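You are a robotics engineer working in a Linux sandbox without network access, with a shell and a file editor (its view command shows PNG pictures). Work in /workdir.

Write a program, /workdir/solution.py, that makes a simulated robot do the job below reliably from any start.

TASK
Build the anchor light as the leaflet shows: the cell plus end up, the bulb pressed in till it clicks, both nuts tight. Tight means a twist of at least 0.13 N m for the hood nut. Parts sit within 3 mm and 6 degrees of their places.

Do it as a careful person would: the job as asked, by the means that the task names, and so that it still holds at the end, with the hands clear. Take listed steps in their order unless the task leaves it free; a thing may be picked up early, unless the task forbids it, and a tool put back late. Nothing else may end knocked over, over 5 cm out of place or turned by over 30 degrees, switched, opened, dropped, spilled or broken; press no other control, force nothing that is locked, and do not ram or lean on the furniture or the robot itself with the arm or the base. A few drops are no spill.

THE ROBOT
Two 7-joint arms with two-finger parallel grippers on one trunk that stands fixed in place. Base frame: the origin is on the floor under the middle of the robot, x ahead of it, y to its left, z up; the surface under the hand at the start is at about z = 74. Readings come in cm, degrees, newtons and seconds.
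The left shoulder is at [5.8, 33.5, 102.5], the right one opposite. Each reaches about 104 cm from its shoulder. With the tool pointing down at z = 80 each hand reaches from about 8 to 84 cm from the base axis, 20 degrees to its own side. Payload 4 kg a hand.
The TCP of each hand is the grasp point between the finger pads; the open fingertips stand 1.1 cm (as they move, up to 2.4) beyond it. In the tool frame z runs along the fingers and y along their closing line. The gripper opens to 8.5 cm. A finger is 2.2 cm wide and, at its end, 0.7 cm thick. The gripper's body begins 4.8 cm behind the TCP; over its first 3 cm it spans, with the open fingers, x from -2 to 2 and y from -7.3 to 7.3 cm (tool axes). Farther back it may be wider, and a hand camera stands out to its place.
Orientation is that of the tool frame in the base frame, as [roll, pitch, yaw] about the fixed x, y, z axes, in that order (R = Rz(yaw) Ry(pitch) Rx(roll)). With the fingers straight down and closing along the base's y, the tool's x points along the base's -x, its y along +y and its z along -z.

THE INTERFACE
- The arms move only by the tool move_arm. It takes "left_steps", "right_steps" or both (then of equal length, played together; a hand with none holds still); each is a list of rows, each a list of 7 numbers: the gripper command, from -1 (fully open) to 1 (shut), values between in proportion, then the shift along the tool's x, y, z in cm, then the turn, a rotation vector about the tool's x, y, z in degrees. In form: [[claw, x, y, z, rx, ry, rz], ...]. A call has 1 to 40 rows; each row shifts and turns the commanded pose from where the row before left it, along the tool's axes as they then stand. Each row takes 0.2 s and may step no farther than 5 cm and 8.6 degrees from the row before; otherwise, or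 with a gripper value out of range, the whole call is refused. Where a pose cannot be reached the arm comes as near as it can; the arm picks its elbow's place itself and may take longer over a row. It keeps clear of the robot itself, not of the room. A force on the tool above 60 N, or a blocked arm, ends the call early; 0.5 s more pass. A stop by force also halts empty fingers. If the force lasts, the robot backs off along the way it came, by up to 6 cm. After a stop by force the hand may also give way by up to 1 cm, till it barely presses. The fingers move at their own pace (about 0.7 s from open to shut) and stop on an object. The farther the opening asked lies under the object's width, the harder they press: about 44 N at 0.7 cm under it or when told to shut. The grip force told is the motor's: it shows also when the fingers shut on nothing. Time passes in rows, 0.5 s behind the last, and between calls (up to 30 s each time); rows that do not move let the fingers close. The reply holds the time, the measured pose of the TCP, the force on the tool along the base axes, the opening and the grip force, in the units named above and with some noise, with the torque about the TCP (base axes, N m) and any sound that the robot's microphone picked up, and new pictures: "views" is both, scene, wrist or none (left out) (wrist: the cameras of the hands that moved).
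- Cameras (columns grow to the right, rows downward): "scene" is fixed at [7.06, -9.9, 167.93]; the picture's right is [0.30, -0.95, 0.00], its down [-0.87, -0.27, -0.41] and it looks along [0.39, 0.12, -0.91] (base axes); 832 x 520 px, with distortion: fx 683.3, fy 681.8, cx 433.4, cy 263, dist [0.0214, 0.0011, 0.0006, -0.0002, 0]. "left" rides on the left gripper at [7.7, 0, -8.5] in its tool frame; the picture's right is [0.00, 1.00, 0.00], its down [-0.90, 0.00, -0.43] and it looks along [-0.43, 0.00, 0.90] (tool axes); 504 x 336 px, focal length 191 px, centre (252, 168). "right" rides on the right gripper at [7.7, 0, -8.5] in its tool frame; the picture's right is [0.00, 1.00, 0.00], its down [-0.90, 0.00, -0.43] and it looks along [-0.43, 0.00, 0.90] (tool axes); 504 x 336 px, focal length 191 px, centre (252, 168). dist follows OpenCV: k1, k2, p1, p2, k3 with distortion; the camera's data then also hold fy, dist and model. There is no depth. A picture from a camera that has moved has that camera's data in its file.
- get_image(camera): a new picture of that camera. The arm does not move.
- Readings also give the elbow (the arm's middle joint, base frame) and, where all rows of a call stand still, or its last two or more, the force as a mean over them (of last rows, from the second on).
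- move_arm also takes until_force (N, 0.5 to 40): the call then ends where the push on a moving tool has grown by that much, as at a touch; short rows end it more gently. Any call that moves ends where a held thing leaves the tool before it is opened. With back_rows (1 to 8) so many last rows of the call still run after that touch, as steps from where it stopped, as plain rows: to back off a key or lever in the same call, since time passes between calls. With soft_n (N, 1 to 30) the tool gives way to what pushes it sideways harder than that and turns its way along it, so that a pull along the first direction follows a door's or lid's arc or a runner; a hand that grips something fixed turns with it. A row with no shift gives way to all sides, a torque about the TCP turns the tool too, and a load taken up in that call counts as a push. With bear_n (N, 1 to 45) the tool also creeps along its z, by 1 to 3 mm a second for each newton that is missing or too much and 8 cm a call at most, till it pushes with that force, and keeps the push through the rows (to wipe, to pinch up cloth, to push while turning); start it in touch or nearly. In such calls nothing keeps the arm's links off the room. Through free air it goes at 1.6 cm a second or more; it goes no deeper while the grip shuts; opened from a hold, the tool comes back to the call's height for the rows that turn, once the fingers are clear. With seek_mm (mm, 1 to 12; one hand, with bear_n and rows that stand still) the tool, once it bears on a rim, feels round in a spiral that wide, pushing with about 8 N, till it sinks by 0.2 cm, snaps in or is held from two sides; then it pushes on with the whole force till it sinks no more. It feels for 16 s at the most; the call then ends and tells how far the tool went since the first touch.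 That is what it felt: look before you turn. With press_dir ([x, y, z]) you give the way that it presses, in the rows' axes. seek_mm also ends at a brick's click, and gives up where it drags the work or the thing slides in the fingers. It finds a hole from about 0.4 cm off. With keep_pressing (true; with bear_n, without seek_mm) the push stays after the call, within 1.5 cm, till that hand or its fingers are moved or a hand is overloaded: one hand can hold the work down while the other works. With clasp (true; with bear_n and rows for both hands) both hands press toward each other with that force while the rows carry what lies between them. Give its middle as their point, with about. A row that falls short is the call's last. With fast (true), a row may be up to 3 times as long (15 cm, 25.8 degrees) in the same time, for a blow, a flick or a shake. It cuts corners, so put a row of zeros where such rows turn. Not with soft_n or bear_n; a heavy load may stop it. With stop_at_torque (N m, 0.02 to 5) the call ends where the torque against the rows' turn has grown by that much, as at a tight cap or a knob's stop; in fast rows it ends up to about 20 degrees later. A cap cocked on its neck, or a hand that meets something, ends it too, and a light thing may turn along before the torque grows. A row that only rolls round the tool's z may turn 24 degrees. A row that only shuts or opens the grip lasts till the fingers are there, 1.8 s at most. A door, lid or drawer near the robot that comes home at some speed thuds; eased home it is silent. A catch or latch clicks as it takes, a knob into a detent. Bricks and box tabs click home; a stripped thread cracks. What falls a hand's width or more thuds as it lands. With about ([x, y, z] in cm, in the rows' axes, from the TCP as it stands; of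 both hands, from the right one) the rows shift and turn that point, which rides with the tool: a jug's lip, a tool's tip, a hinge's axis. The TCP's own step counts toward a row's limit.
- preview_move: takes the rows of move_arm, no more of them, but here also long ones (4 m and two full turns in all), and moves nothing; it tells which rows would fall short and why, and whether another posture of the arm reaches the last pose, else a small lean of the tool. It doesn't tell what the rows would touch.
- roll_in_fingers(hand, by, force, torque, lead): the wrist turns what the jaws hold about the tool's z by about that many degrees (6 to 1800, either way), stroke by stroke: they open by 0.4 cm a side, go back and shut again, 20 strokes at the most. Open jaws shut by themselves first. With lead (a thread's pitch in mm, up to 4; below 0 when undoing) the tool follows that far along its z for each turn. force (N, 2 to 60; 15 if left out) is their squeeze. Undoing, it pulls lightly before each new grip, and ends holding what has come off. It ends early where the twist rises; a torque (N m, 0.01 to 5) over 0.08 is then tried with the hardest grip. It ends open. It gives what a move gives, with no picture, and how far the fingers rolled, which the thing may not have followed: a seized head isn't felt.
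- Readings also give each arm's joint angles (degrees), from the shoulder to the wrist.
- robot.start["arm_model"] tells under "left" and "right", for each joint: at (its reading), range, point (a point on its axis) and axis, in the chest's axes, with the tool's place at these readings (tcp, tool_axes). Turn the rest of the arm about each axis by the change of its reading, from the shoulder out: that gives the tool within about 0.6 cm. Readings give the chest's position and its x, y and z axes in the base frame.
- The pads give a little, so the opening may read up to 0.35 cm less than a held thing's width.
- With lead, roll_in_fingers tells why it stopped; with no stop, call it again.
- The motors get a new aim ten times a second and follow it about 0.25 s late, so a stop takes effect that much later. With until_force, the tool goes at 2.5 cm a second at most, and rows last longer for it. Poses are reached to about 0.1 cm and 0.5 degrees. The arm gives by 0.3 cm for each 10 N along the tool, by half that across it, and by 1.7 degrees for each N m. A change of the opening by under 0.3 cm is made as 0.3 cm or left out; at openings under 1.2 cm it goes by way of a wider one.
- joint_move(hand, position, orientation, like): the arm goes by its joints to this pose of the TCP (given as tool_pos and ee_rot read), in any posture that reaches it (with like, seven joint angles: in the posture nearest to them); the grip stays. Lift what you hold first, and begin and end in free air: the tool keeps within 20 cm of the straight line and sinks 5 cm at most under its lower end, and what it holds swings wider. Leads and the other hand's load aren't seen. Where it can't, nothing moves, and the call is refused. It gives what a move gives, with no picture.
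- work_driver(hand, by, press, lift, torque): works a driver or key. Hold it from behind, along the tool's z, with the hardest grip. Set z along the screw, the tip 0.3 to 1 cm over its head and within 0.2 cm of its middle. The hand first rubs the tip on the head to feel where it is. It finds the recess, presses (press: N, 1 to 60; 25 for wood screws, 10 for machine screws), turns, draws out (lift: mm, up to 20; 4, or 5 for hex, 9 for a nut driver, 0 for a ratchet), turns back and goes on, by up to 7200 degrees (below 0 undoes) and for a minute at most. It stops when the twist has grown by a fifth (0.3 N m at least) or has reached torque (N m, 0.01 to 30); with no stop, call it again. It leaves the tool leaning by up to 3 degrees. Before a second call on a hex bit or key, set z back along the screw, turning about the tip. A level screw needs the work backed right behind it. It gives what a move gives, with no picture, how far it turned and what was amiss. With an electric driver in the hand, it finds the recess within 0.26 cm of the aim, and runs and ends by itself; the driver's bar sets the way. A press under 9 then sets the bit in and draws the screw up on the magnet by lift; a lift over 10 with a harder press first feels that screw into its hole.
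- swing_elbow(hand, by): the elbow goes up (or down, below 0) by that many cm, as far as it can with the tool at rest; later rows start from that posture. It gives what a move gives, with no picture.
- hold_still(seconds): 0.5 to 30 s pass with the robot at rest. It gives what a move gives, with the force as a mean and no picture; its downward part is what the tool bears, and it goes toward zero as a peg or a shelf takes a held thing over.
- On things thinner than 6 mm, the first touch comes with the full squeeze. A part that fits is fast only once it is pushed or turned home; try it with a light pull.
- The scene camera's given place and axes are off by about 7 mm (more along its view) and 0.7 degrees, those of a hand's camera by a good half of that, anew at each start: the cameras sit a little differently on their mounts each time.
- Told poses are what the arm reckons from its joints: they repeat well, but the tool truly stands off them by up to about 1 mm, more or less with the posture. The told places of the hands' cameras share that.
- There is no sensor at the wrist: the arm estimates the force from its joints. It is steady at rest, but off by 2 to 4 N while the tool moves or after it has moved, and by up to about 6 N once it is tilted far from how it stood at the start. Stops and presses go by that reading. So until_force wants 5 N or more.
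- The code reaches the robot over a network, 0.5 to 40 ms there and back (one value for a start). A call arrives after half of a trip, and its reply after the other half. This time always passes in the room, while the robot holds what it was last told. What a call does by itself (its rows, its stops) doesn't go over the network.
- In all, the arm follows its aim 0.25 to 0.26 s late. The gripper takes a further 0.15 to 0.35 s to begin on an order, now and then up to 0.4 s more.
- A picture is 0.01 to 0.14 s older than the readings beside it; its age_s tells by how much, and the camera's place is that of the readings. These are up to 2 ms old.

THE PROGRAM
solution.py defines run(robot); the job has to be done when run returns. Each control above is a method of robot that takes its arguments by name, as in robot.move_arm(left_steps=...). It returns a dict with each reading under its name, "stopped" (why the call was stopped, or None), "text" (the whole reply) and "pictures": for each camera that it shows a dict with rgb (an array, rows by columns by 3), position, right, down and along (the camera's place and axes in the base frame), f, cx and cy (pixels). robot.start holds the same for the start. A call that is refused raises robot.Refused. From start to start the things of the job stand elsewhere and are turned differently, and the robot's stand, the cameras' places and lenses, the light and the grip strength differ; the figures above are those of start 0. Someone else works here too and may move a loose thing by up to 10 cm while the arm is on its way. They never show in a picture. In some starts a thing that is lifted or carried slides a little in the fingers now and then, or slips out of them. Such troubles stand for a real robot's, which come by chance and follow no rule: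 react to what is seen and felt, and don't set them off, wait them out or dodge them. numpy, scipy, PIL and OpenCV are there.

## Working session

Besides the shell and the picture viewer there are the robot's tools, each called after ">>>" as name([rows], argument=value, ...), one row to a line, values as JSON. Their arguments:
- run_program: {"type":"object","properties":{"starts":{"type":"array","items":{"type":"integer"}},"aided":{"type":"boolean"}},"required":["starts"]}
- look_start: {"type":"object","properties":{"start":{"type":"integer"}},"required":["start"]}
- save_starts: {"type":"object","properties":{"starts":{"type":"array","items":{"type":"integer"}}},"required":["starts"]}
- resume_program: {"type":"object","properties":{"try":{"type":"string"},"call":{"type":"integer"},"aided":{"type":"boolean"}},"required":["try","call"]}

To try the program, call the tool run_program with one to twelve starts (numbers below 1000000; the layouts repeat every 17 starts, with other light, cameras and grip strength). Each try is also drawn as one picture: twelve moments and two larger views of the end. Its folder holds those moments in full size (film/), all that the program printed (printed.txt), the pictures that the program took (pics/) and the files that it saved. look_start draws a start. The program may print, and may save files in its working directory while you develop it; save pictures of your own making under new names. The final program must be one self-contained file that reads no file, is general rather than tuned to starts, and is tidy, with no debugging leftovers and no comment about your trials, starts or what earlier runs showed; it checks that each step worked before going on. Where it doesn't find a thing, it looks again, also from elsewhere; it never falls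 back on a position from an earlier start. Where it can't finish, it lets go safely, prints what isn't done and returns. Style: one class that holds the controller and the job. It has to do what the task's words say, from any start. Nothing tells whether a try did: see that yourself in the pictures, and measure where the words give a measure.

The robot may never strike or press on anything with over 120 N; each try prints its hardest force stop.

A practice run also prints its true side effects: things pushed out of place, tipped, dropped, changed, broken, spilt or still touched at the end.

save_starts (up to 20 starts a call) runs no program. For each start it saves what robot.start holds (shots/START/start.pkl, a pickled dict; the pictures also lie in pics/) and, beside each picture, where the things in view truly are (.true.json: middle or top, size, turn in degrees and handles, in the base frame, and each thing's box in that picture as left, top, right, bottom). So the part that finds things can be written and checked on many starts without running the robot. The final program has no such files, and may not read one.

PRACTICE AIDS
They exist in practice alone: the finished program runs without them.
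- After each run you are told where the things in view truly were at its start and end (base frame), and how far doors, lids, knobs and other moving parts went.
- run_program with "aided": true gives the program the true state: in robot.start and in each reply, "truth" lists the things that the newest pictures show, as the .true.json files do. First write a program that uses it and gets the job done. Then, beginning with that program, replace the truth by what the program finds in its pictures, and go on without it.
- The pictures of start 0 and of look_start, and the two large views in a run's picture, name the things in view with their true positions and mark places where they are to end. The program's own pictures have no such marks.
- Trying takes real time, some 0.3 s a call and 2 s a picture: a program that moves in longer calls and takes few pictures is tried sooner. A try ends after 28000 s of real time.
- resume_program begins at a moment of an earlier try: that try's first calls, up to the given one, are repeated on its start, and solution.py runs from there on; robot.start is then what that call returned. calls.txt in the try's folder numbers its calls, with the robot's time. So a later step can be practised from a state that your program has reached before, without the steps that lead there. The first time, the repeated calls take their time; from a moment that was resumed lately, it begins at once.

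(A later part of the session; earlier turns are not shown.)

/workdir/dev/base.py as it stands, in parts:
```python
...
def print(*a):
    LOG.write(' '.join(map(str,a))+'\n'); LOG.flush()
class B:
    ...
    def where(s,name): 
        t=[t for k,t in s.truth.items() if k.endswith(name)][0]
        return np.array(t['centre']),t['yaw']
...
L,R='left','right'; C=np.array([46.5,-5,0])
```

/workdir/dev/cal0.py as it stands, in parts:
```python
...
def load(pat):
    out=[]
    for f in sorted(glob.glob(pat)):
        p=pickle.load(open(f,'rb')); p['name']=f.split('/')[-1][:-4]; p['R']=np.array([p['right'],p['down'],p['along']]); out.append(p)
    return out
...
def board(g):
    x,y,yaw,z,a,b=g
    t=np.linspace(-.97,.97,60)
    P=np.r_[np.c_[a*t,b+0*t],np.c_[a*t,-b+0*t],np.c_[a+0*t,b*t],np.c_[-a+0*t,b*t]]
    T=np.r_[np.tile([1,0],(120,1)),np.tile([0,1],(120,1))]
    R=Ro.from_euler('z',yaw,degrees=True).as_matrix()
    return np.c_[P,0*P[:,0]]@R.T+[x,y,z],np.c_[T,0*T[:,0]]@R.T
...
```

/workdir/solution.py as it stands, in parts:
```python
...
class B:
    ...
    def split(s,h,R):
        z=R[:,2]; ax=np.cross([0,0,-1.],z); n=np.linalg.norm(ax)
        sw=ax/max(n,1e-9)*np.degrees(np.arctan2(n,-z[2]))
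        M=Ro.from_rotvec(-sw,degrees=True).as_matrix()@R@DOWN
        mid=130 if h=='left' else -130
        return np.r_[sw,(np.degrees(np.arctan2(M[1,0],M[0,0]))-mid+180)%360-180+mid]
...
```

```bash
cd /workdir; python3 - <<'E'
import pickle,glob,numpy as np
from scipy.spatial.transform import Rotation as Ro
np.set_printoptions(precision=3,suppress=True,linewidth=200)
for f in sorted(glob.glob('runs/012_start4/p0*.pkl'))[:14]:
    p=pickle.load(open(f,'rb'));h=p['cam'];s=p['read'];R=Ro.from_euler('xyz',s[h+'_ee_rot'],degrees=True).as_matrix()
    print(h,R.T@(np.array(p['position'])-s[h+'_tool_pos']),R.T@p['along'],R.T@p['right'],p['age_s'])
E
```

```text
right [ 7.759 -0.067 -8.333] [-0.431  0.     0.903] [ 0.001  1.    -0.   ] 0.032
right [ 7.749 -0.042 -8.323] [-0.431 -0.001  0.903] [0.    1.    0.001] 0.021
left [ 7.683 -0.063 -8.524] [-0.43   0.     0.903] [-0.  1. -0.] 0.021
left [ 7.666 -0.086 -8.52 ] [-0.43   0.001  0.903] [-0.     1.    -0.001] 0.044
left [ 7.59  -0.029 -8.48 ] [-0.43   0.001  0.903] [ 0.001  1.    -0.001] 0.043
left [ 7.608 -0.019 -8.52 ] [-0.43   0.001  0.903] [ 0.     1.    -0.001] 0.035
right [ 7.728 -0.041 -8.316] [-0.43  -0.001  0.903] [0.001 1.    0.001] 0.019
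right [ 7.768 -0.031 -8.316] [-0.43  -0.001  0.903] [0.    1.    0.001] 0.022
right [ 7.767 -0.003 -8.333] [-0.43  -0.001  0.903] [-0.     1.     0.001] 0.025
right [ 7.768 -0.029 -8.313] [-0.431 -0.     0.903] [0. 1. 0.] 0.045
right [ 7.768 -0.029 -8.323] [-0.43  -0.     0.903] [-0.  1.  0.] 0.025
right [ 7.77 -0.02 -8.34] [-0.43  -0.     0.903] [-0.  1.  0.] 0.019
right [ 7.78 -0.05 -8.29] [-0.43  -0.     0.903] [-0.  1.  0.] 0.032
right [ 7.77 -0.02 -8.31] [-0.43  -0.     0.903] [-0.  1.  0.] 0.039
```

```bash
mkdir -p /workdir/src; cd /workdir; cat > src/a_head.py <<'E'
"""Builds the anchor light in the leaflet's order: cell, deck, bulb, lens, hood, two nuts.

Lengths are in cm and angles in degrees. A pose is a 4x4 matrix in the robot's base frame.
Every thing has a shape, made of convex solids, in a frame of its own: the origin lies in the
middle of its foot and z points to the end that is up in the finished light. The same shapes
serve to find the things in the hand cameras' pictures and to keep the hands clear of them.
"""
from functools import lru_cache
from itertools import product
from types import SimpleNamespace as Record

import cv2
import numpy as np
from scipy.ndimage import map_coordinates
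from scipy.optimize import least_squares
from scipy.spatial import ConvexHull
from scipy.spatial.transform import Rotation


# ---------------------------------------------------------------------------------- geometry

def pose(place=(0, 0, 0), turn=(0, 0, 0)):
    """The pose at a place, turned by a rotation vector."""
    result = np.eye(4)
    result[:3, :3] = Rotation.from_rotvec(turn, degrees=True).as_matrix()
    result[:3, 3] = place
    return result


def yawed(angle):
    return pose(turn=(0, 0, angle))


def pitched(angle):
    return pose(turn=(0, angle, 0))


def shifted(frame, x=0.0, y=0.0, z=0.0):
    """The pose moved along the base's axes."""
    result = frame.copy()
    result[:3, 3] += x, y, z
    return result


def turn_of(frame):
    return Rotation.from_matrix(frame[:3, :3]).as_rotvec(degrees=True)


def carry(frame, points):
    """Points given in a frame, in the coordinates in which that frame is given."""
    return np.asarray(points) @ frame[:3, :3].T + frame[:3, 3]


def heading(vector):
    return np.degrees(np.arctan2(vector[1], vector[0]))


def wrap(angle):
    return (angle + 180) % 360 - 180


def unit(vectors):
    return vectors / np.maximum(np.linalg.norm(vectors, axis=-1, keepdims=True), 1e-9)


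inverse, length = np.linalg.inv, np.linalg.norm
DOWN = pitched(180)


def ring(radius, z, x=0.0, y=0.0, corners=32):
    angles = np.arange(corners) * 2 * np.pi / corners
    return np.c_[x + radius * np.cos(angles), y + radius * np.sin(angles), np.full(corners, z)]


def solid(paint, *outlines):
    """The convex hull of some points: its planes, and points along its edges and over its faces.

    Each of these points comes with its edge's direction and the normals of the two faces there.
    """
    hull = ConvexHull(np.vstack(outlines))
    normals, samples = hull.equations[:, :3], []
    for face, corner in product(range(len(normals)), range(3)):
        other = hull.neighbors[face, corner]
        if face < other:
            a, b = hull.points[np.delete(hull.simplices[face], corner)]
            count = int(np.ceil(length(b - a) / 0.4))
            samples += [[a + (b - a) * (i + 0.5) / count, (b - a) / count, normals[face],
                         normals[other]] for i in range(count)]
    points, steps, left, right = np.array(samples).transpose(1, 0, 2)
    return Record(paint=paint, planes=np.unique(hull.equations.round(4), axis=0),
                  corners=hull.points[hull.vertices], points=points, steps=steps, left=left,
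                  right=right, crease=(left * right).sum(1) < 0.6)


def lathe(paint, *profile, x=0.0, y=0.0):
    """A round solid from (radius, height) pairs."""
    corners = 32 if max(radius for radius, _ in profile) > 0.6 else 16
    return solid(paint, *[ring(radius, z, x, y, corners) for radius, z in profile])


def box(x, y, z):
    return np.array(list(product(x, y, z)), float)


def flange(paint, radius, ear, heights):
    """The plate of the deck or hood: a disc drawn out to an ear at each rod."""
    return solid(paint, *[ring(r, z, x) for z in heights
                          for r, x in ((radius, 0), (ear, ROD), (ear, -ROD))])


def hole(radius, z, x=0.0):
    return lathe('hole', (radius, z), (radius, z + 0.01), x=x)


def cloud(shape):
    """Points over a shape's surface, thinned to about one every half centimetre."""
    points = np.vstack([piece.points for piece in shape])
    return points[np.unique((points / 0.45).round(), axis=0, return_index=True)[1]]


E
cat > src/b_models.py <<'E'
# --------------------------------------------------------------------------- the kit, the robot

TABLE_Z, BOARD_Z = 74.0, 74.9
BOARD_HALF = np.array([15.0, 24.0])
LINE_HALF = np.array([14.59, 23.57])    # the white line round the board
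LEAFLET_FOOT, LEAFLET_SLOPE, LEAFLET_TOP = 16.2, 0.55, 101.0    # it leans back behind the board
ROD = 4.1                               # from the light's axis to each rod

FIXTURES = [solid('wood', box((-4.37, 4.37), (-6.5, 6.5), (0, 0.5))),
            lathe('wood', (1.55, 0), (1.55, 0.8), x=-7.4, y=19.0),
            *[lathe('wood', (0.3, 0), (0.3, 0.8), x=x, y=-20.4) for x in (-3.2, -10.1)]]

SHAPES = {
    'base': [solid('brass', box((-5.58, 5.58), (-3.55, 3.55), (0, 0.5))),
             lathe('brass', (3.0, 0.5), (3.0, 5.0)), hole(1.72, 5.0),
             *[lathe('brass', (0.3, 0.5), (0.3, 15.0), x=x) for x in (-ROD, ROD)]],
    'cell': [lathe('blue', (1.65, 0), (1.65, 4.3)), lathe('pale', (1.65, 4.3), (1.65, 5.9)),
             lathe('pale', (0.45, 5.9), (0.45, 6.1))],
    'deck': [lathe('dark', (3.0, 0), (3.0, 2.0)), flange('dark', 3.45, 0.9, (2.0, 2.3)),
             lathe('pale', (1.2, 2.3), (1.2, 4.0)), hole(0.7, 4.0),
             hole(0.4, 2.3, -ROD), hole(0.4, 2.3, ROD)],
    'bulb': [lathe('pale', (0.7, 0), (0.7, 1.8)),
             lathe('yellow', (0.75, 1.8), (0.95, 2.3), (0.95, 3.9), (0.7, 4.45), (0.2, 4.7))],
    'lens': [lathe('glass', (2.75, 0), (2.75, 6.2))],
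    'hood': [lathe('brass', (2.3, 0), (2.3, 0.7)), flange('brass', 3.45, 0.9, (0.7, 1.0)),
             lathe('brass', (2.8, 1.0), (1.0, 2.0)), lathe('brass', (1.45, 2.4), (1.45, 3.6)),
             hole(0.4, 1.0, -ROD), hole(0.4, 1.0, ROD)],
    'nut': [lathe('pale', (0.65, 0), (0.65, 0.7)), lathe('pale', (1.0, 0.7), (1.0, 2.0)),
            hole(0.28, 2.0)],
}
CLOUDS = {name: cloud(shape) for name, shape in SHAPES.items()}

# For each part: its width where it is held, how far the jaws shut on it, the heights on it of the
# fingertips when it is taken from above and of the grip when it is taken aslant, and how high its
# foot lies over the board once it is seated.
PARTS = {
    'cell': Record(width=3.3, squeeze=0.0, tips=4.8, side=4.2, seat=0.5),
    'deck': Record(width=2.4, squeeze=0.0, tips=2.75, side=None, seat=5.0),
    'bulb': Record(width=1.9, squeeze=1.6, tips=2.5, side=3.3, seat=7.3),
    'lens': Record(width=5.5, squeeze=5.1, tips=4.45, side=4.2, seat=7.2),
    'hood': Record(width=2.9, squeeze=0.0, tips=2.35, side=None, seat=12.9),
    'nut': Record(width=2.0, squeeze=0.0, tips=0.9, side=1.7, seat=14.4),
}

SIDE = {'left': 1, 'right': -1}
FULL_GAP = 8.51
SHOULDER, UPPER_ARM, FOREARM, WRIST = np.array([5.8, 33.5, 102.5]), 42.1, 31.4, 31.0
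ELBOW_UP = {'left': [25, 20, 0, 100, 0, 60, 60], 'right': [-25, 20, 0, 100, 0, 60, 60]}


def fingertip(gap):
    """How far the fingertips stand beyond the TCP at an opening."""
    return np.interp(gap, (2.0, 4.2, 5.6, 7.0, FULL_GAP), (2.35, 2.2, 1.95, 1.6, 1.1))


@lru_cache(maxsize=None)
def hand_shape(gap):
    """The hand and wrist in the tool frame; the fingers and their links come first."""
    tip, pad = fingertip(gap), gap / 2
    finger = [box((-1.1, 1.1), (pad, pad + 0.7), (tip,)),
              box((-1.1, 1.1), (pad, pad + 1.5), (tip - 0.9, tip - 3.75))]
    link = [box((-1.4, 1.4), (pad, pad + 2.0), (tip - 3.75,)),
            box((-2, 2), (pad - 0.3, pad + 3.2), (tip - 5.3,)),
            box((-2, 2), (0.5, max(6.4, pad + 3)), (-7,)), box((-2, 2), (0, 4.5), (-10,))]
    pieces = [np.vstack(piece) * (1, side, 1) for piece in (finger, link) for side in (1, -1)]
    pieces += [np.vstack([ring(3.8, z, corners=12) for z in (-7.8, -15)]),
               np.vstack([ring(4.9, z, corners=12) for z in (-15, -36)]),
               box((-6, 10.3), (-1.9, 1.9), (-12, -7.8)), box((0, 8), (-4.5, 4.5), (-21, -14))]
    return [solid('hand', piece) for piece in pieces]


def swing_twist(hand, tool):
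    """A tool's lean (a rotation vector) and its yaw, counted so that the wrist never winds up."""
    axis = np.cross((0, 0, -1), tool[:3, 2])
    swing = unit(axis) * np.degrees(np.arctan2(length(axis), -tool[2, 2]))
    middle = 130 * SIDE[hand]
    return np.r_[swing, middle + wrap(heading((pose(turn=-swing) @ tool @ DOWN)[:, 0]) - middle)]


def between(hand, start, end, step, turn):
    """The poses after start up to end, at most so many cm and degrees apart."""
    a, b = swing_twist(hand, start), swing_twist(hand, end)
    way = end[:3, 3] - start[:3, 3]
    count = max(1, int(np.ceil(max(length(way) / step,
                                   (length((b - a)[:3]) + abs(b - a)[3]) / turn))))
    poses = []
    for share in np.arange(1, count + 1) / count:
        angles = a + (b - a) * share
        poses.append(pose(start[:3, 3] + way * share, angles[:3]) @ yawed(angles[3]) @ DOWN)
    return poses


def strain(hand, tool):
    """How awkward a pose is for an arm with its elbow up; infinite where it is out of reach."""
    shoulder = SHOULDER * (1, SIDE[hand], 1)
    wrist = carry(tool, (0, 0, -WRIST))
    reach = length(wrist - shoulder)
    if not 25 < reach < UPPER_ARM + FOREARM - 0.7:
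        return np.inf
    along = (wrist - shoulder) / reach
    up = unit(np.array([0, 0, 1]) - along * along[2])
    out = 0.95 * up + 0.31 * SIDE[hand] * np.cross(up, along)
    near = (UPPER_ARM ** 2 - FOREARM ** 2 + reach ** 2) / (2 * reach)
    elbow = shoulder + along * near + out * np.sqrt(UPPER_ARM ** 2 - near ** 2)
    forearm = unit(wrist - elbow) @ tool[:3, :3]
    bend, roll = np.degrees(np.arccos(forearm[2])), heading(forearm)
    twist = swing_twist(hand, tool)[3] - 130 * SIDE[hand]
    if bend > 112 or abs(roll) > 150 or abs(twist) > 145:
        return np.inf
    return ((reach - 48) / 20) ** 2 + ((bend - 60) / 45) ** 4 + (roll / 130) ** 4 + (twist / 130) ** 4


E
cat > src/c_motion.py <<'E'
class AnchorLightBuilder:
    """Holds the robot's controls, what is known of the things on the table, and the job."""

    def __init__(self, robot):
        self.robot = robot
        self.readings = dict(robot.start)
        self.aim = {hand: self.tool(hand) for hand in SIDE}
        self.opening = {hand: self.gap(hand) for hand in SIDE}
        self.mount = {}
        for hand in SIDE:
            picture, camera = robot.start['pictures'][hand], np.eye(4)
            camera[:3] = np.array([picture[k] for k in ('right', 'down', 'along', 'position')]).T
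            self.mount[hand] = inverse(self.tool(hand)) @ camera
        self.board = None       # the pose of the middle of the board's top
        self.things = []        # the base and the parts, wherever they are
        self.held = None        # the part in the fingers

    # ------------------------------------------------------------------------------ the arms

    def call(self, control, **arguments):
        reply = getattr(self.robot, control)(**arguments)
        self.readings.update(reply)
        return reply

    def tool(self, hand):
        turn = Rotation.from_euler('xyz', self.readings[hand + '_ee_rot'], degrees=True)
        return pose(self.readings[hand + '_tool_pos'], turn.as_rotvec(degrees=True))

    def gap(self, hand):
        return self.readings[hand + '_finger_gap']

    def rows(self, hand, path, step, turn):
        """The rows of move_arm that lead from the commanded pose through the poses of a path."""
        claw = float(np.clip(1 - 2 * self.opening[hand] / FULL_GAP, -1, 1))
        rows, last = [], self.aim[hand]
        for end in path:
            for tool in between(hand, last, end, step, turn):
                change, last = inverse(last) @ tool, tool
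                rows.append([claw, *change[:3, 3].tolist(), *turn_of(change).tolist()])
        return rows

    def move(self, hand, *path, step=3.5, turn=8.0, **options):
        """Moves through some poses. Only a touch that the options ask for may end it early."""
        rows = self.rows(hand, path, step, turn)
        for first in range(0, len(rows), 40):
            reply = self.call('move_arm', **{hand + '_steps': rows[first:first + 40]}, **options)
            if reply['stopped']:
                break
        miss = inverse(path[-1]) @ self.tool(hand)
        arrived = not reply['stopped'] and length(miss[:3, 3]) < 0.3 and length(turn_of(miss)) < 1.5
        self.aim[hand] = path[-1] if arrived else self.tool(hand)
        if reply['stopped'] and not (options and 'asked' in reply['stopped']):
            raise RuntimeError(f'the {hand} arm stopped: {reply["stopped"]}')
        return reply

    def grip(self, hand, opening):
        self.opening[hand] = opening
        self.move(hand, self.aim[hand])

    def reachable(self, hand, *path):
        rows = self.rows(hand, path, 25, 35)
        try:
            reply = self.robot.preview_move(**{hand + '_steps': rows})
        except self.robot.Refused:
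            return False
        return 'every row is in reach' in reply['text']

    def ground(self, points):
        """The height of the board or table under some points."""
        on_board = (abs(carry(inverse(self.board), points)[..., :2]) < BOARD_HALF).all(-1)
        return np.where(on_board, BOARD_Z, TABLE_Z)

    def obstacles(self, *ignored):
        """Points on everything that stands up from the board or table."""
        edge = np.linspace(-1, 1, 81)
        rim = np.vstack([box(edge, (-1, 1), (0,)), box((-1, 1), edge, (0,))]) * (*BOARD_HALF, 0)
        return np.vstack([carry(self.board, np.vstack([rim, cloud(FIXTURES)]))]
                         + [carry(thing.pose, CLOUDS[thing.name]) for thing in self.things
                            if not any(thing is other for other in (self.held, *ignored))])

    def room(self, shape, tools, obstacles):
        """The least distance, at any of some poses, of a shape from the obstacles, ground or leaflet."""
        least = 3.0
        for tool in tools:
            points = carry(inverse(tool), obstacles)
            for piece in shape:
                corners = carry(tool, piece.corners)
                behind = carry(inverse(self.board), corners)[:, 0] - LEAFLET_FOOT
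                leaflet = np.maximum(LEAFLET_SLOPE * (corners[:, 2] - TABLE_Z) - behind,
                                     corners[:, 2].min() - LEAFLET_TOP)
                least = min(least, leaflet.min(), 0.5 + (corners[:, 2] - self.ground(corners)).min() * 4)
                near = points[((points > piece.corners.min(0) - least)
                               & (points < piece.corners.max(0) + least)).all(1)]
                if len(near):
                    least = min(least, (near @ piece.planes[:, :3].T + piece.planes[:, 3]).max(1).min())
                if least <= 0:
                    return least
        return least

    def outline(self, hand):
        """The hand as it is now, with what it holds."""
        shape = hand_shape(round(self.gap(hand), 1))
        if self.held is not None:
            shape = shape + [solid('load', carry(self.held.in_hand, CLOUDS[self.held.name][::3]))]
        return shape

    def route(self, hand, end):
        """The lowest way to a pose, up, over and down, that passes well clear of everything."""
        shape, obstacles = self.outline(hand), self.obstacles()
        corners = np.vstack([piece.corners for piece in shape])
        for height in (7.5, 10.5, 13.5, 16, 18, 21, 24, 28):
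            ends = [shifted(tool, z=max(0, BOARD_Z + height - carry(tool, corners)[:, 2].min()))
                    for tool in (self.aim[hand], end)]
            if self.room(shape, between(hand, *ends, 1.5, 6), obstacles) > 1.2:
                break
        return *ends, end

    def travel(self, hand, end):
        """Goes to a pose by a safe way, with the other arm out of the way."""
        for other in SIDE:
            if other != hand:
                self.park(other)
        self.move(hand, *self.route(hand, end), end)

    def park(self, hand):
        """Takes an arm to its own side, high over the table, with its elbow up."""
        rest = pose((34, 48 * SIDE[hand], 110), (0, 0, 90 * SIDE[hand])) @ DOWN
        if length(self.tool(hand)[:3, 3] - rest[:3, 3]) < 2:
            return
        if self.board is None:
            here = self.aim[hand]
            self.move(hand, shifted(here, x=min(0, 42 - here[0, 3]), z=110 - here[2, 3]))
        else:
            self.move(hand, *self.route(hand, rest))
        if self.board is None or self.readings[hand + '_elbow'][2] < 130:
            angles = Rotation.from_matrix(rest[:3, :3]).as_euler('xyz', degrees=True)
            self.call('joint_move', hand=hand, position=rest[:3, 3].tolist(),
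                      orientation=angles.tolist(), like=ELBOW_UP[hand])
            self.aim[hand] = self.tool(hand)

E
cat > /tmp/t.py <<'E'
exec(open('src/a_head.py').read()+open('src/b_models.py').read()+open('src/c_motion.py').read())
import time,pickle,glob
print({k:len(v) for k,v in CLOUDS.items()},{k:sum(len(p.points) for p in v) for k,v in SHAPES.items()})
t=time.time();hand_shape(3.0);print(time.time()-t)
for h in SIDE:
    for p in ((34,48,110),(46,0,82),(40,30,78),(58,-10,95),(30,15,78)):
        p=np.array(p)*(1,SIDE[h],1)
        print(h,p,[round(strain(h,pose(p,(0,0,y*SIDE[h]))@DOWN),1) for y in range(-30,330,30)])
E
python3 /tmp/t.py | sed 's/np.float64//g'
```

```text
{'base': 1286, 'cell': 544, 'deck': 871, 'bulb': 170, 'lens': 792, 'hood': 640, 'nut': 83} {'base': 4905, 'cell': 1998, 'deck': 3565, 'bulb': 1507, 'lens': 1732, 'hood': 3823, 'nut': 1002}
0.024457454681396484
left [ 34  48 110] [inf, inf, inf, (1.3), (0.5), (0.2), (0.1), (0.1), (0.2), (0.6), (1.6), inf]
left [46  0 82] [inf, (1.9), (0.7), (0.2), (0.1), (0.1), (0.1), (0.1), (0.4), (1.3), (3.1), inf]
left [40 30 78] [inf, (2.8), (1.4), (0.9), (0.7), (0.7), (0.7), (0.7), (0.9), (1.6), (3.2), inf]
left [ 58 -10  95] [inf, (4.0), (2.6), (2.0), (1.9), (1.8), (1.8), (1.9), (2.1), (2.8), (4.3), inf]
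left [30 15 78] [inf, (2.4), (1.5), (1.2), (1.1), (1.1), (1.1), (1.3), (1.8), (3.1), inf, inf]
right [ 34 -48 110] [inf, inf, inf, (1.3), (0.5), (0.2), (0.1), (0.1), (0.2), (0.6), (1.6), inf]
right [46  0 82] [inf, (1.9), (0.7), (0.2), (0.1), (0.1), (0.1), (0.1), (0.4), (1.3), (3.1), inf]
right [ 40 -30  78] [inf, (2.8), (1.4), (0.9), (0.7), (0.7), (0.7), (0.7), (0.9), (1.6), (3.2), inf]
right [58 10 95] [inf, (4.0), (2.6), (2.0), (1.9), (1.8), (1.8), (1.9), (2.1), (2.8), (4.3), inf]
right [ 30 -15  78] [inf, (2.4), (1.5), (1.2), (1.1), (1.1), (1.1), (1.3), (1.8), (3.1), inf, inf]
```

```bash
cd /workdir; python3 - <<'E'
import re
s=open('src/b_models.py').read()
s=s.replace("ELBOW_UP = {'left': [25, 20, 0, 100, 0, 60, 60], 'right': [-25, 20, 0, 100, 0, 60, 60]}","ELBOW_UP = [-40, 20, -25, 80, 10, 80, 95]       # joint angles of either arm at rest")
open('src/b_models.py','w').write(s)
s=open('src/c_motion.py').read()
s=s.replace("like=ELBOW_UP[hand]","like=ELBOW_UP").replace("pose((34, 48 * SIDE[hand], 110)","pose((40, 48 * SIDE[hand], 108)")
s=s.replace("0.5 + (corners[:, 2] - self.ground(corners)).min() * 4)","3 * (corners[:, 2] - self.ground(corners)).min())")
open('src/c_motion.py','w').write(s)
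E
cat > dev/collect.py <<'E'

import pickle
LOG=open('log.txt','w')
def log(*a): LOG.write(' '.join(map(str,a))+'\n'); LOG.flush()
np.set_printoptions(precision=2,suppress=True,linewidth=200)
def run(robot):
    b=AnchorLightBuilder(robot); views=[]; truth={}
    def pic(h,tag):
        b.call('hold_still',seconds=0.5); r=robot.get_image(camera=h); T=r.get('truth') or []
        views.append(dict(hand=h,tag=tag,rgb=r['pictures'][h]['rgb'],tool=b.tool(h),gap=b.gap(h),truth=T,mount=b.mount[h],joints=b.readings[h+'_joint angles']))
        log(tag,h,b.tool(h)[:3,3],np.round(b.readings[h+'_joint angles']).astype(int),b.readings[h+'_elbow'],b.readings['time'])
        for t in T:
            n=t['name'].split()[-1]
            if n=='nut':
                old=[k for k in truth if k.startswith('nut') and length(np.array(truth[k]['centre'])-t['centre'])<1.5]
                free=[k for k in('nut0','nut1') if k not in truth]
                n=old[0] if old else free[0] if free else min(('nut0','nut1'),key=lambda k:length(np.array(truth[k]['centre'])-t['centre']))
            truth[n]=t
    def things():
        out=[]
        for k,t in truth.items():
            n=k.rstrip('01')
            if n in SHAPES:
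                H=t['size'][2]; T=pose(t['centre'])@yawed(t['yaw'])@pose(turn=(t['tilt'],0,0))@pose((0,0,-H/2))
                out.append(Record(name=n,pose=T,key=k))
        return out
    try:
        for h in sorted(SIDE,key=lambda h:-SIDE[h]*b.tool(h)[1,3]): b.park(h); log('parked',h,b.tool(h)[:3,3],b.readings[h+'_joint angles'])
        for h,s in SIDE.items():
            first=pose((42,8*s,105),(0,0,20*s))@DOWN
            if b.board is None: b.move(h,first,first)
            else: b.travel(h,first)
            pic(h,'over')
            b.board=pose((*truth['board']['centre'][:2],BOARD_Z)); b.things=things()
            for y,yaw in ((21,25),(17,100),(14,180),(8,250)):
                b.travel(h,pose(carry(b.board,(-3,y*s,22)),(0,0,yaw*s))@DOWN); pic(h,'survey')
        b.things=things()
        for key in sorted([t.key for t in b.things if t.name!='base'],key=lambda k:truth[k]['centre'][1]):
            b.things=things(); t=[t for t in b.things if t.key==key][0]; c=truth[key]['centre']; P=PARTS[t.name]
            gap=min(FULL_GAP,P.width+2.4); z=truth[key]['foot_top_z'][0]+P.tips+fingertip(P.width) if truth[key]['tilt']<45 else c[2]+2
            obs=b.obstacles(t); opts=[]
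            for h in SIDE:
                for yaw in range(0,360,20):
                    T=pose((c[0],c[1],z),(0,0,yaw))@DOWN
                    cost=strain(h,T)+strain(h,shifted(T,z=10))+.3*np.random.rand()-.5*SIDE[h]*np.sign(c[1]-b.board[1,3])
                    if cost<9 and b.room(hand_shape(round(gap,1)),[shifted(T,z=d) for d in(3,5,8)],obs)>.6: opts.append((cost,h,T))
            for cost,h,T in sorted(opts,key=lambda o:o[0])[:5]:
                if b.reachable(h,shifted(T,z=10),T): break
            else: log('no plan',key); continue
            b.opening[h]=gap; b.travel(h,shifted(T,z=10)); pic(h,key+'_far'); b.move(h,shifted(T,z=3.5)); pic(h,key+'_near')
    finally:
        pickle.dump(dict(views=views,start={k:v for k,v in robot.start['pictures']['scene'].items()}),open('views.pkl','wb'))
E
cat src/a_head.py src/b_models.py src/c_motion.py dev/collect.py > solution.py; python3 -c "import ast;ast.parse(open('solution.py').read())"
```

```text
(no output)
```

>>> run_program(starts=[19,25,28], aided=true)

```text
start 19: the program ran to its end; ended at 113 s after 85 calls; force stops 0; side effects: none; picture: runs/014_start19/film.png
truly, at the start (base frame, cm): blue cell middle [27.1, 0.4, 75.6], turned 90.0 degrees; lamp deck middle [32.6, -18.4, 76.9], turned -95.0 degrees; ribbed lens middle [57.0, -40.7, 77.1], turned 157.0 degrees; lamp hood middle [41.4, -41.7, 75.8], turned 50.0 degrees; yellow bulb middle [48.1, 12.8, 75.8], turned -173.0 degrees; hood nut middle [51.3, -21.8, 75.9], turned 178.0 degrees; hood nut middle [47.0, -18.9, 75.9], turned -151.0 degrees; anchor light base middle [46.5, -10.0, 82.4], turned -90.0 degrees; anchor light leaflet middle [74.5, -8.8, 87.3], turned -88.0 degrees; anchor light kit board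 middle [46.5, -10.0, 74.8], turned -90.0 degrees
truly, at the end (base frame, cm): blue cell middle [27.1, 0.4, 75.6], turned 90.0 degrees; lamp deck middle [32.6, -18.4, 76.9], turned -95.0 degrees; ribbed lens middle [57.0, -40.7, 77.1], turned 157.0 degrees; lamp hood middle [41.4, -41.7, 75.8], turned 50.0 degrees; yellow bulb middle [48.0, 12.8, 75.8], turned 173.0 degrees; hood nut middle [51.3, -21.8, 75.9], turned 178.0 degrees; hood nut middle [39.4, -21.1, 75.9], turned -149.0 degrees; anchor light base middle [46.5, -10.0, 82.4], turned -90.0 degrees; anchor light kit board middle [46.5, -10.0, 74.8], turned -90.0 degrees; anchor light leaflet middle [74.5, -8.8, 87.3], turned -88.0 degrees

start 25: the program ran to its end; ended at 98 s after 85 calls; force stops 0; side effects: none; picture: runs/014_start25/film.png
truly, at the start (base frame, cm): blue cell middle [35.6, 10.2, 77.9], turned -112.0 degrees; lamp deck middle [45.9, 14.5, 76.9], turned -175.0 degrees; ribbed lens middle [35.8, 1.4, 78.0], turned -105.0 degrees; lamp hood middle [54.9, -12.7, 76.7], turned -151.0 degrees; yellow bulb middle [47.7, 27.3, 74.9], turned 53.0 degrees; hood nut middle [42.5, -31.8, 75.0], turned -167.0 degrees; hood nut middle [41.5, -23.2, 75.9], turned -38.0 degrees; anchor light base middle [46.5, 0.0, 82.4], turned -90.0 degrees; anchor light kit board middle [46.5, 0.0, 74.8], turned -90.0 degrees; anchor light leaflet middle [73.8, 0.6, 87.3], turned -93.0 degrees
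truly, at the end (base frame, cm): blue cell middle [35.6, 10.2, 77.9], turned -112.0 degrees; lamp deck middle [45.9, 14.5, 76.9], turned -175.0 degrees; ribbed lens middle [35.8, 1.4, 78.0], turned -105.0 degrees; lamp hood middle [54.9, -12.7, 76.7], turned -151.0 degrees; yellow bulb middle [47.7, 27.3, 74.9], turned 53.0 degrees; hood nut middle [42.5, -31.8, 75.0], turned -167.0 degrees; hood nut middle [41.5, -23.2, 75.9], turned -38.0 degrees; anchor light base middle [46.5, 0.0, 82.4], turned -90.0 degrees; anchor light kit board middle [46.5, 0.0, 74.8], turned -90.0 degrees; anchor light leaflet middle [73.8, 0.6, 87.3], turned -93.0 degrees

start 28: the program ran to its end; ended at 126 s after 88 calls; force stops 0; side effects: none; picture: runs/014_start28/film.png
truly, at the start (base frame, cm): blue cell middle [21.6, 21.1, 75.6], turned -88.0 degrees; lamp deck middle [52.2, 21.0, 76.9], turned 161.0 degrees; ribbed lens middle [28.1, 12.7, 78.0], turned -89.0 degrees; lamp hood middle [53.5, -7.4, 76.7], turned -47.0 degrees; yellow bulb middle [39.0, 28.2, 75.8], turned 103.0 degrees; hood nut middle [38.9, -6.4, 75.9], turned 13.0 degrees; hood nut middle [28.1, 1.4, 75.9], turned 35.0 degrees; anchor light base middle [41.5, 10.0, 82.4], turned -90.0 degrees; anchor light kit board middle [41.5, 10.0, 74.8], turned -90.0 degrees; anchor light leaflet middle [71.0, 10.0, 87.3], turned -90.0 degrees
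truly, at the end (base frame, cm): blue cell middle [21.6, 21.1, 75.6], turned -88.0 degrees; lamp deck middle [52.2, 21.0, 76.9], turned 161.0 degrees; ribbed lens middle [28.1, 12.7, 78.0], turned -89.0 degrees; lamp hood middle [53.5, -7.4, 76.7], turned -47.0 degrees; yellow bulb middle [39.0, 28.2, 75.8], turned 103.0 degrees; hood nut middle [38.9, -6.4, 75.9], turned 13.0 degrees; hood nut middle [28.1, 1.4, 75.9], turned 35.0 degrees; anchor light base middle [41.5, 10.0, 82.4], turned -90.0 degrees; anchor light kit board middle [41.5, 10.0, 74.8], turned -90.0 degrees; anchor light leaflet middle [71.0, 10.0, 87.3], turned -90.0 degrees
```

```bash
cd /workdir; cut -c1-140 runs/014_start28/log.txt; grep -h "no plan" runs/014*/log.txt; head -2 runs/014_start25/log.txt; du -sh runs/014_start28; df -h . | tail -1
```

```text
parked left [ 40.    47.96 107.99] [-50.9, 10.7, -32.8, 90.2, 5.9, 80.8, 107.4]
parked right [ 39.98 -47.98 108.05] [-50.7, 10.5, -32.2, 90.3, 5.6, 80.7, 107.8]
over left [ 41.82   8.03 105.06] [  0  27 -55  83  22  82 105] [24.6, 33.9, 140.21] 24.9
survey left [38.43 31.06 96.97] [-45  15 -59 112  15  60 136] [12.78, 41.11, 143.2] 28.8
survey left [38.42 27.01 96.97] [-26  12 -42 112   9  60  60] [13.29, 37.21, 143.71] 33.0
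survey left [38.38 24.03 96.94] [ -9  11 -28 111   6  60 -22] [13.58, 34.8, 143.8] 37.2
survey left [38.36 18.05 96.96] [  9  13 -19 108   5  60 -99] [14.99, 32.2, 143.59] 41.2
over right [ 41.82  -8.03 105.02] [  0  27 -55  83  22  82 105] [24.51, -33.99, 140.31] 50.8
survey right [ 38.3  -11.02  96.91] [ -4  25 -54 101  22  65  99] [23.09, -35.11, 140.89] 53.6
survey right [38.35 -7.04 96.9 ] [ 14  23 -34  97  14  64  28] [21.6, -29.7, 141.4] 57.8
survey right [38.33 -4.03 96.92] [ 31  22 -15  94   6  64 -47] [19.69, -25.42, 141.51] 62.0
survey right [38.27  1.95 96.87] [  48   26    1   87   -1   67 -117] [19.0, -19.6, 140.2] 66.0
hood_far right [53.3  -7.38 89.46] [ 15  41 -24  79  18  64  -1] [32.71, -26.53, 134.3] 71.8
hood_near right [53.23 -7.38 82.97] [ 15  46 -24  84  21  55  -4] [35.22, -25.78, 131.9] 73.8
nut0_far right [38.72 -6.43 88.11] [ 17  31 -32 104  20  51   2] [26.51, -27.43, 138.8] 77.2
nut0_near right [38.7  -6.46 81.6 ] [ 20  37 -27 108  25  41  -2] [29.71, -24.89, 136.3] 79.2
nut1_far right [27.87  1.26 88.16] [ 39  28 -26 108  15  48 -32] [21.49, -21.41, 139.89] 82.3
nut1_near right [27.82  1.3  81.66] [ 41  35 -23 112  21  38 -37] [24.31, -17.9, 137.19] 84.3
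lens_far right [27.87 12.59 91.31] [ 46  37 -31  85  20  64 -20] [24.0, -15.3, 136.2] 87.5
lens_near right [27.82 12.61 84.83] [ 47  42 -28  90  23  54 -23] [25.39, -12.89, 134.0] 89.5
deck_far left [52.04 20.93 90.08] [17 31  3 93 -2 56  8] [26.8, 27.4, 138.59] 99.2
deck_near left [52.06 20.96 83.63] [16 36  3 98 -2 46  8] [30.1, 26.5, 136.4] 101.2
cell_far right [21.31 20.98 87.57] [ 55  48 -38  74  29  67   6] [24.51, -7.78, 130.68] 111.8
cell_near right [21.67 21.15 81.12] [ 55  53 -36  78  34  59   2] [25.69, -5.81, 127.89] 113.8
bulb_far left [38.91 28.25 88.01] [ 11  17   4 122  -2  41  14] [18.5, 31.1, 142.61] 123.8
bulb_near left [38.84 28.2  81.51] [ 10  26   3 126  -2  28  15] [24.32, 30.21, 140.31] 125.8
parked right [ 39.97 -48.05 108.01] [-51.8, 10.9, -33.9, 90.0, 6.1, 81.0, 107.5]
parked left [ 40.    48.06 107.99] [-52.0, 10.9, -33.9, 90.1, 5.9, 80.9, 107.8]
25M	runs/014_start28
/dev/vda        252G  1.8G   80G   3% /
```

>>> run_program(starts=[17,18,20,21,22,23,24], aided=true)

```text
start 17: the program ran to its end; ended at 102 s after 85 calls; force stops 0; side effects: none; picture: runs/015_start17/film.png
truly, at the start (base frame, cm): blue cell middle [34.6, 10.0, 77.9], turned 121.0 degrees; lamp deck middle [57.6, 7.5, 76.9], turned -1.0 degrees; ribbed lens middle [55.2, -22.7, 78.0], turned 166.0 degrees; lamp hood middle [57.1, -4.0, 76.7], turned 96.0 degrees; yellow bulb middle [36.9, 21.8, 74.9], turned 138.0 degrees; hood nut middle [35.2, -19.8, 75.9], turned -117.0 degrees; hood nut middle [60.2, -15.8, 75.9], turned 149.0 degrees; anchor light base middle [46.5, -5.0, 82.4], turned -90.0 degrees; anchor light kit board middle [46.5, -5.0, 74.8], turned -90.0 degrees; anchor light leaflet middle [76.0, -5.0, 87.3],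 turned -90.0 degrees
truly, at the end (base frame, cm): blue cell middle [34.6, 10.0, 77.9], turned 121.0 degrees; lamp deck middle [57.6, 7.5, 76.9], turned -1.0 degrees; ribbed lens middle [55.2, -22.7, 78.0], turned 166.0 degrees; lamp hood middle [57.1, -4.0, 76.7], turned 96.0 degrees; yellow bulb middle [36.9, 21.8, 74.9], turned 138.0 degrees; hood nut middle [35.2, -19.8, 75.9], turned -117.0 degrees; hood nut middle [60.2, -15.8, 75.9], turned 149.0 degrees; anchor light base middle [46.5, -5.0, 82.4], turned -90.0 degrees; anchor light kit board middle [46.5, -5.0, 74.8], turned -90.0 degrees

start 18: the program ran to its end; ended at 102 s after 85 calls; force stops 0; side effects: none; picture: runs/015_start18/film.png
truly, at the start (base frame, cm): blue cell middle [37.3, -1.0, 77.9], turned -167.0 degrees; lamp deck middle [48.0, 13.0, 76.9], turned -158.0 degrees; ribbed lens middle [38.2, -17.6, 78.0], turned -54.0 degrees; lamp hood middle [43.3, -29.2, 75.8], turned -21.0 degrees; yellow bulb middle [47.9, 21.1, 75.8], turned -46.0 degrees; hood nut middle [65.5, -4.8, 75.9], turned 56.0 degrees; hood nut middle [61.6, 6.2, 75.9], turned 60.0 degrees; anchor light base middle [51.5, 0.0, 82.4], turned -90.0 degrees; anchor light kit board middle [51.5, 0.0, 74.8], turned -90.0 degrees
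truly, at the end (base frame, cm): blue cell middle [37.3, -1.0, 77.9], turned -167.0 degrees; lamp deck middle [48.0, 13.0, 76.9], turned -158.0 degrees; ribbed lens middle [38.2, -17.6, 78.0], turned -54.0 degrees; lamp hood middle [43.3, -29.2, 75.8], turned -21.0 degrees; yellow bulb middle [47.9, 21.1, 75.8], turned -46.0 degrees; hood nut middle [65.5, -4.8, 75.9], turned 56.0 degrees; hood nut middle [61.6, 6.2, 75.9], turned 60.0 degrees; anchor light base middle [51.5, 0.0, 82.4], turned -90.0 degrees; anchor light kit board middle [51.5, 0.0, 74.8], turned -90.0 degrees; anchor light leaflet middle [79.5, 0.8, 87.3], turned -94.0 degrees

start 20: the program ran to its end; ended at 107 s after 86 calls; force stops 0; side effects: none; picture: runs/015_start20/film.png
truly, at the start (base frame, cm): blue cell middle [30.9, 14.1, 77.9], turned 142.0 degrees; lamp deck middle [44.1, 17.8, 76.9], turned 50.0 degrees; ribbed lens middle [37.7, -19.3, 78.0], turned -168.0 degrees; lamp hood middle [30.2, 2.2, 76.7], turned -156.0 degrees; yellow bulb middle [28.0, 21.7, 75.8], turned 119.0 degrees; hood nut middle [56.0, -17.6, 75.9], turned 55.0 degrees; hood nut middle [31.4, -30.6, 75.0], turned -84.0 degrees; anchor light base middle [41.5, 0.0, 82.4], turned -90.0 degrees; anchor light leaflet middle [69.4, -5.2, 87.3], turned -89.0 degrees; anchor light kit board middle [41.5, 0.0, 74.8], turned -90.0 degrees
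truly, at the end (base frame, cm): blue cell middle [30.9, 14.1, 77.9], turned 142.0 degrees; lamp deck middle [44.1, 17.8, 76.9], turned 50.0 degrees; ribbed lens middle [37.7, -19.3, 78.0], turned -168.0 degrees; lamp hood middle [30.2, 2.2, 76.7], turned -156.0 degrees; yellow bulb middle [28.0, 21.7, 75.8], turned 119.0 degrees; hood nut middle [56.0, -17.6, 75.9], turned 55.0 degrees; hood nut middle [31.4, -30.6, 75.0], turned -84.0 degrees; anchor light base middle [41.5, 0.0, 82.4], turned -90.0 degrees; anchor light kit board middle [41.5, 0.0, 74.8], turned -90.0 degrees

start 21: the program ran to its end; ended at 101 s after 85 calls; force stops 0; side effects: none; picture: runs/015_start21/film.png
truly, at the start (base frame, cm): blue cell middle [32.0, -7.0, 77.9], turned -24.0 degrees; lamp deck middle [48.4, 14.8, 76.9], turned -17.0 degrees; ribbed lens middle [57.7, 4.2, 78.0], turned -10.0 degrees; lamp hood middle [34.4, 7.6, 76.7], turned 106.0 degrees; yellow bulb middle [59.4, 21.1, 75.8], turned -78.0 degrees; hood nut middle [52.0, -15.5, 75.9], turned -31.0 degrees; hood nut middle [47.4, -19.1, 75.9], turned -77.0 degrees; anchor light leaflet middle [74.2, 10.6, 87.3], turned -93.0 degrees; anchor light base middle [46.5, 0.0, 82.4], turned -90.0 degrees; anchor light kit board middle [46.5, 0.0, 74.8], turned -90.0 degrees
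truly, at the end (base frame, cm): blue cell middle [32.0, -7.0, 77.9], turned -24.0 degrees; lamp deck middle [48.4, 14.8, 76.9], turned -17.0 degrees; ribbed lens middle [57.7, 4.2, 78.0], turned -10.0 degrees; lamp hood middle [34.4, 7.6, 76.7], turned 106.0 degrees; yellow bulb middle [59.4, 21.1, 75.8], turned -78.0 degrees; hood nut middle [52.0, -15.5, 75.9], turned -31.0 degrees; hood nut middle [47.4, -19.1, 75.9], turned -77.0 degrees; anchor light leaflet middle [74.2, 10.6, 87.3], turned -93.0 degrees; anchor light base middle [46.5, 0.0, 82.4], turned -90.0 degrees; anchor light kit board middle [46.5, 0.0, 74.8], turned -90.0 degrees

start 22: the program ran to its end; ended at 105 s after 83 calls; force stops 0; side effects: none; picture: runs/015_start22/film.png
truly, at the start (base frame, cm): blue cell middle [33.8, 15.3, 77.9], turned -174.0 degrees; lamp deck middle [30.2, 25.6, 76.6], turned 98.0 degrees; ribbed lens middle [37.0, -5.4, 78.0], turned 71.0 degrees; lamp hood middle [50.3, -8.6, 76.7], turned 103.0 degrees; yellow bulb middle [44.5, 32.5, 74.9], turned -61.0 degrees; hood nut middle [54.7, 11.8, 75.9], turned 15.0 degrees; hood nut middle [52.9, 2.9, 75.9], turned 119.0 degrees; anchor light base middle [46.5, 5.0, 82.4], turned -90.0 degrees; anchor light kit board middle [46.5, 5.0, 74.8], turned -90.0 degrees; anchor light leaflet middle [74.2, 11.2, 87.3], turned -86.0 degrees
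truly, at the end (base frame, cm): blue cell middle [33.8, 15.3, 77.9], turned -174.0 degrees; lamp deck middle [30.2, 25.6, 76.6], turned 98.0 degrees; ribbed lens middle [37.0, -5.4, 78.0], turned 71.0 degrees; lamp hood middle [50.3, -8.6, 76.7], turned 103.0 degrees; yellow bulb middle [44.5, 32.5, 74.9], turned -61.0 degrees; hood nut middle [54.7, 11.8, 75.9], turned 15.0 degrees; hood nut middle [52.9, 2.9, 75.9], turned 119.0 degrees; anchor light base middle [46.5, 5.0, 82.4], turned -90.0 degrees; anchor light kit board middle [46.5, 5.0, 74.8], turned -90.0 degrees; anchor light leaflet middle [74.2, 11.2, 87.3], turned -86.0 degrees

start 23: the program ran to its end; ended at 104 s after 85 calls; force stops 0; side effects: none; picture: runs/015_start23/film.png
truly, at the start (base frame, cm): blue cell middle [52.7, 9.9, 77.9], turned -174.0 degrees; lamp deck middle [65.4, 8.9, 76.9], turned -79.0 degrees; ribbed lens middle [51.2, -35.9, 77.1], turned 24.0 degrees; lamp hood middle [38.3, -3.7, 76.7], turned -66.0 degrees; yellow bulb middle [39.8, 15.2, 75.8], turned -109.0 degrees; hood nut middle [57.8, -8.6, 75.9], turned 31.0 degrees; hood nut middle [56.1, -15.3, 75.9], turned 75.0 degrees; anchor light base middle [51.5, -5.0, 82.4], turned -90.0 degrees; anchor light kit board middle [51.5, -5.0, 74.8], turned -90.0 degrees; anchor light leaflet middle [81.0, -5.0, 87.3], turned -90.0 degrees
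truly, at the end (base frame, cm): blue cell middle [52.7, 9.9, 77.9], turned -174.0 degrees; lamp deck middle [65.4, 8.9, 76.9], turned -79.0 degrees; ribbed lens middle [51.2, -35.9, 77.1], turned 24.0 degrees; lamp hood middle [38.3, -3.7, 76.7], turned -66.0 degrees; yellow bulb middle [39.8, 15.2, 75.8], turned -109.0 degrees; hood nut middle [57.8, -8.6, 75.9], turned 31.0 degrees; hood nut middle [56.1, -15.3, 75.9], turned 75.0 degrees; anchor light base middle [51.5, -5.0, 82.4], turned -90.0 degrees; anchor light kit board middle [51.5, -5.0, 74.8], turned -90.0 degrees

start 24: the program ran to its end; ended at 100 s after 85 calls; force stops 0; side effects: none; picture: runs/015_start24/film.png
truly, at the start (base frame, cm): blue cell middle [27.8, 6.7, 77.9], turned 111.0 degrees; lamp deck middle [49.0, 20.0, 76.9], turned 104.0 degrees; ribbed lens middle [30.1, -9.3, 78.0], turned -102.0 degrees; lamp hood middle [51.0, -13.4, 76.7], turned 127.0 degrees; yellow bulb middle [35.5, 27.2, 75.8], turned 152.0 degrees; hood nut middle [53.9, -3.6, 75.9], turned -172.0 degrees; hood nut middle [41.1, -8.9, 75.9], turned 111.0 degrees; anchor light base middle [41.5, 5.0, 82.4], turned -90.0 degrees; anchor light kit board middle [41.5, 5.0, 74.8], turned -90.0 degrees; anchor light leaflet middle [69.4, 6.1, 87.3], turned -94.0 degrees
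truly, at the end (base frame, cm): blue cell middle [33.7, 12.0, 77.9], turned 112.0 degrees; lamp deck middle [49.0, 20.0, 76.9], turned 104.0 degrees; ribbed lens middle [30.1, -9.3, 78.0], turned -102.0 degrees; lamp hood middle [51.0, -13.4, 76.7], turned 127.0 degrees; yellow bulb middle [35.5, 27.1, 75.8], turned -118.0 degrees; hood nut middle [53.9, -3.6, 75.9], turned -172.0 degrees; hood nut middle [41.1, -8.9, 75.9], turned 111.0 degrees; anchor light base middle [41.5, 5.0, 82.4], turned -90.0 degrees; anchor light kit board middle [41.5, 5.0, 74.8], turned -90.0 degrees; anchor light leaflet middle [69.4, 6.1, 87.3], turned -94.0 degrees
```

```bash
cd /workdir; python3 - <<'E'
s=open('src/c_motion.py').read()
s=s.replace("        self.aim = {hand: self.tool(hand) for hand in SIDE}\n","")
s=s.replace("""        miss = inverse(path[-1]) @ self.tool(hand)
        arrived = not reply['stopped'] and length(miss[:3, 3]) < 0.3 and length(turn_of(miss)) < 1.5
        self.aim[hand] = path[-1] if arrived else self.tool(hand)
""","")
s=s.replace("            self.aim[hand] = self.tool(hand)\n","").replace("self.aim[hand]","self.tool(hand)").replace("from the commanded pose through","from the tool's pose through")
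open('src/c_motion.py','w').write(s)
E
cat src/a_head.py src/b_models.py src/c_motion.py dev/collect.py > solution.py; grep -n "aim" solution.py
```

```text
(no output)
```

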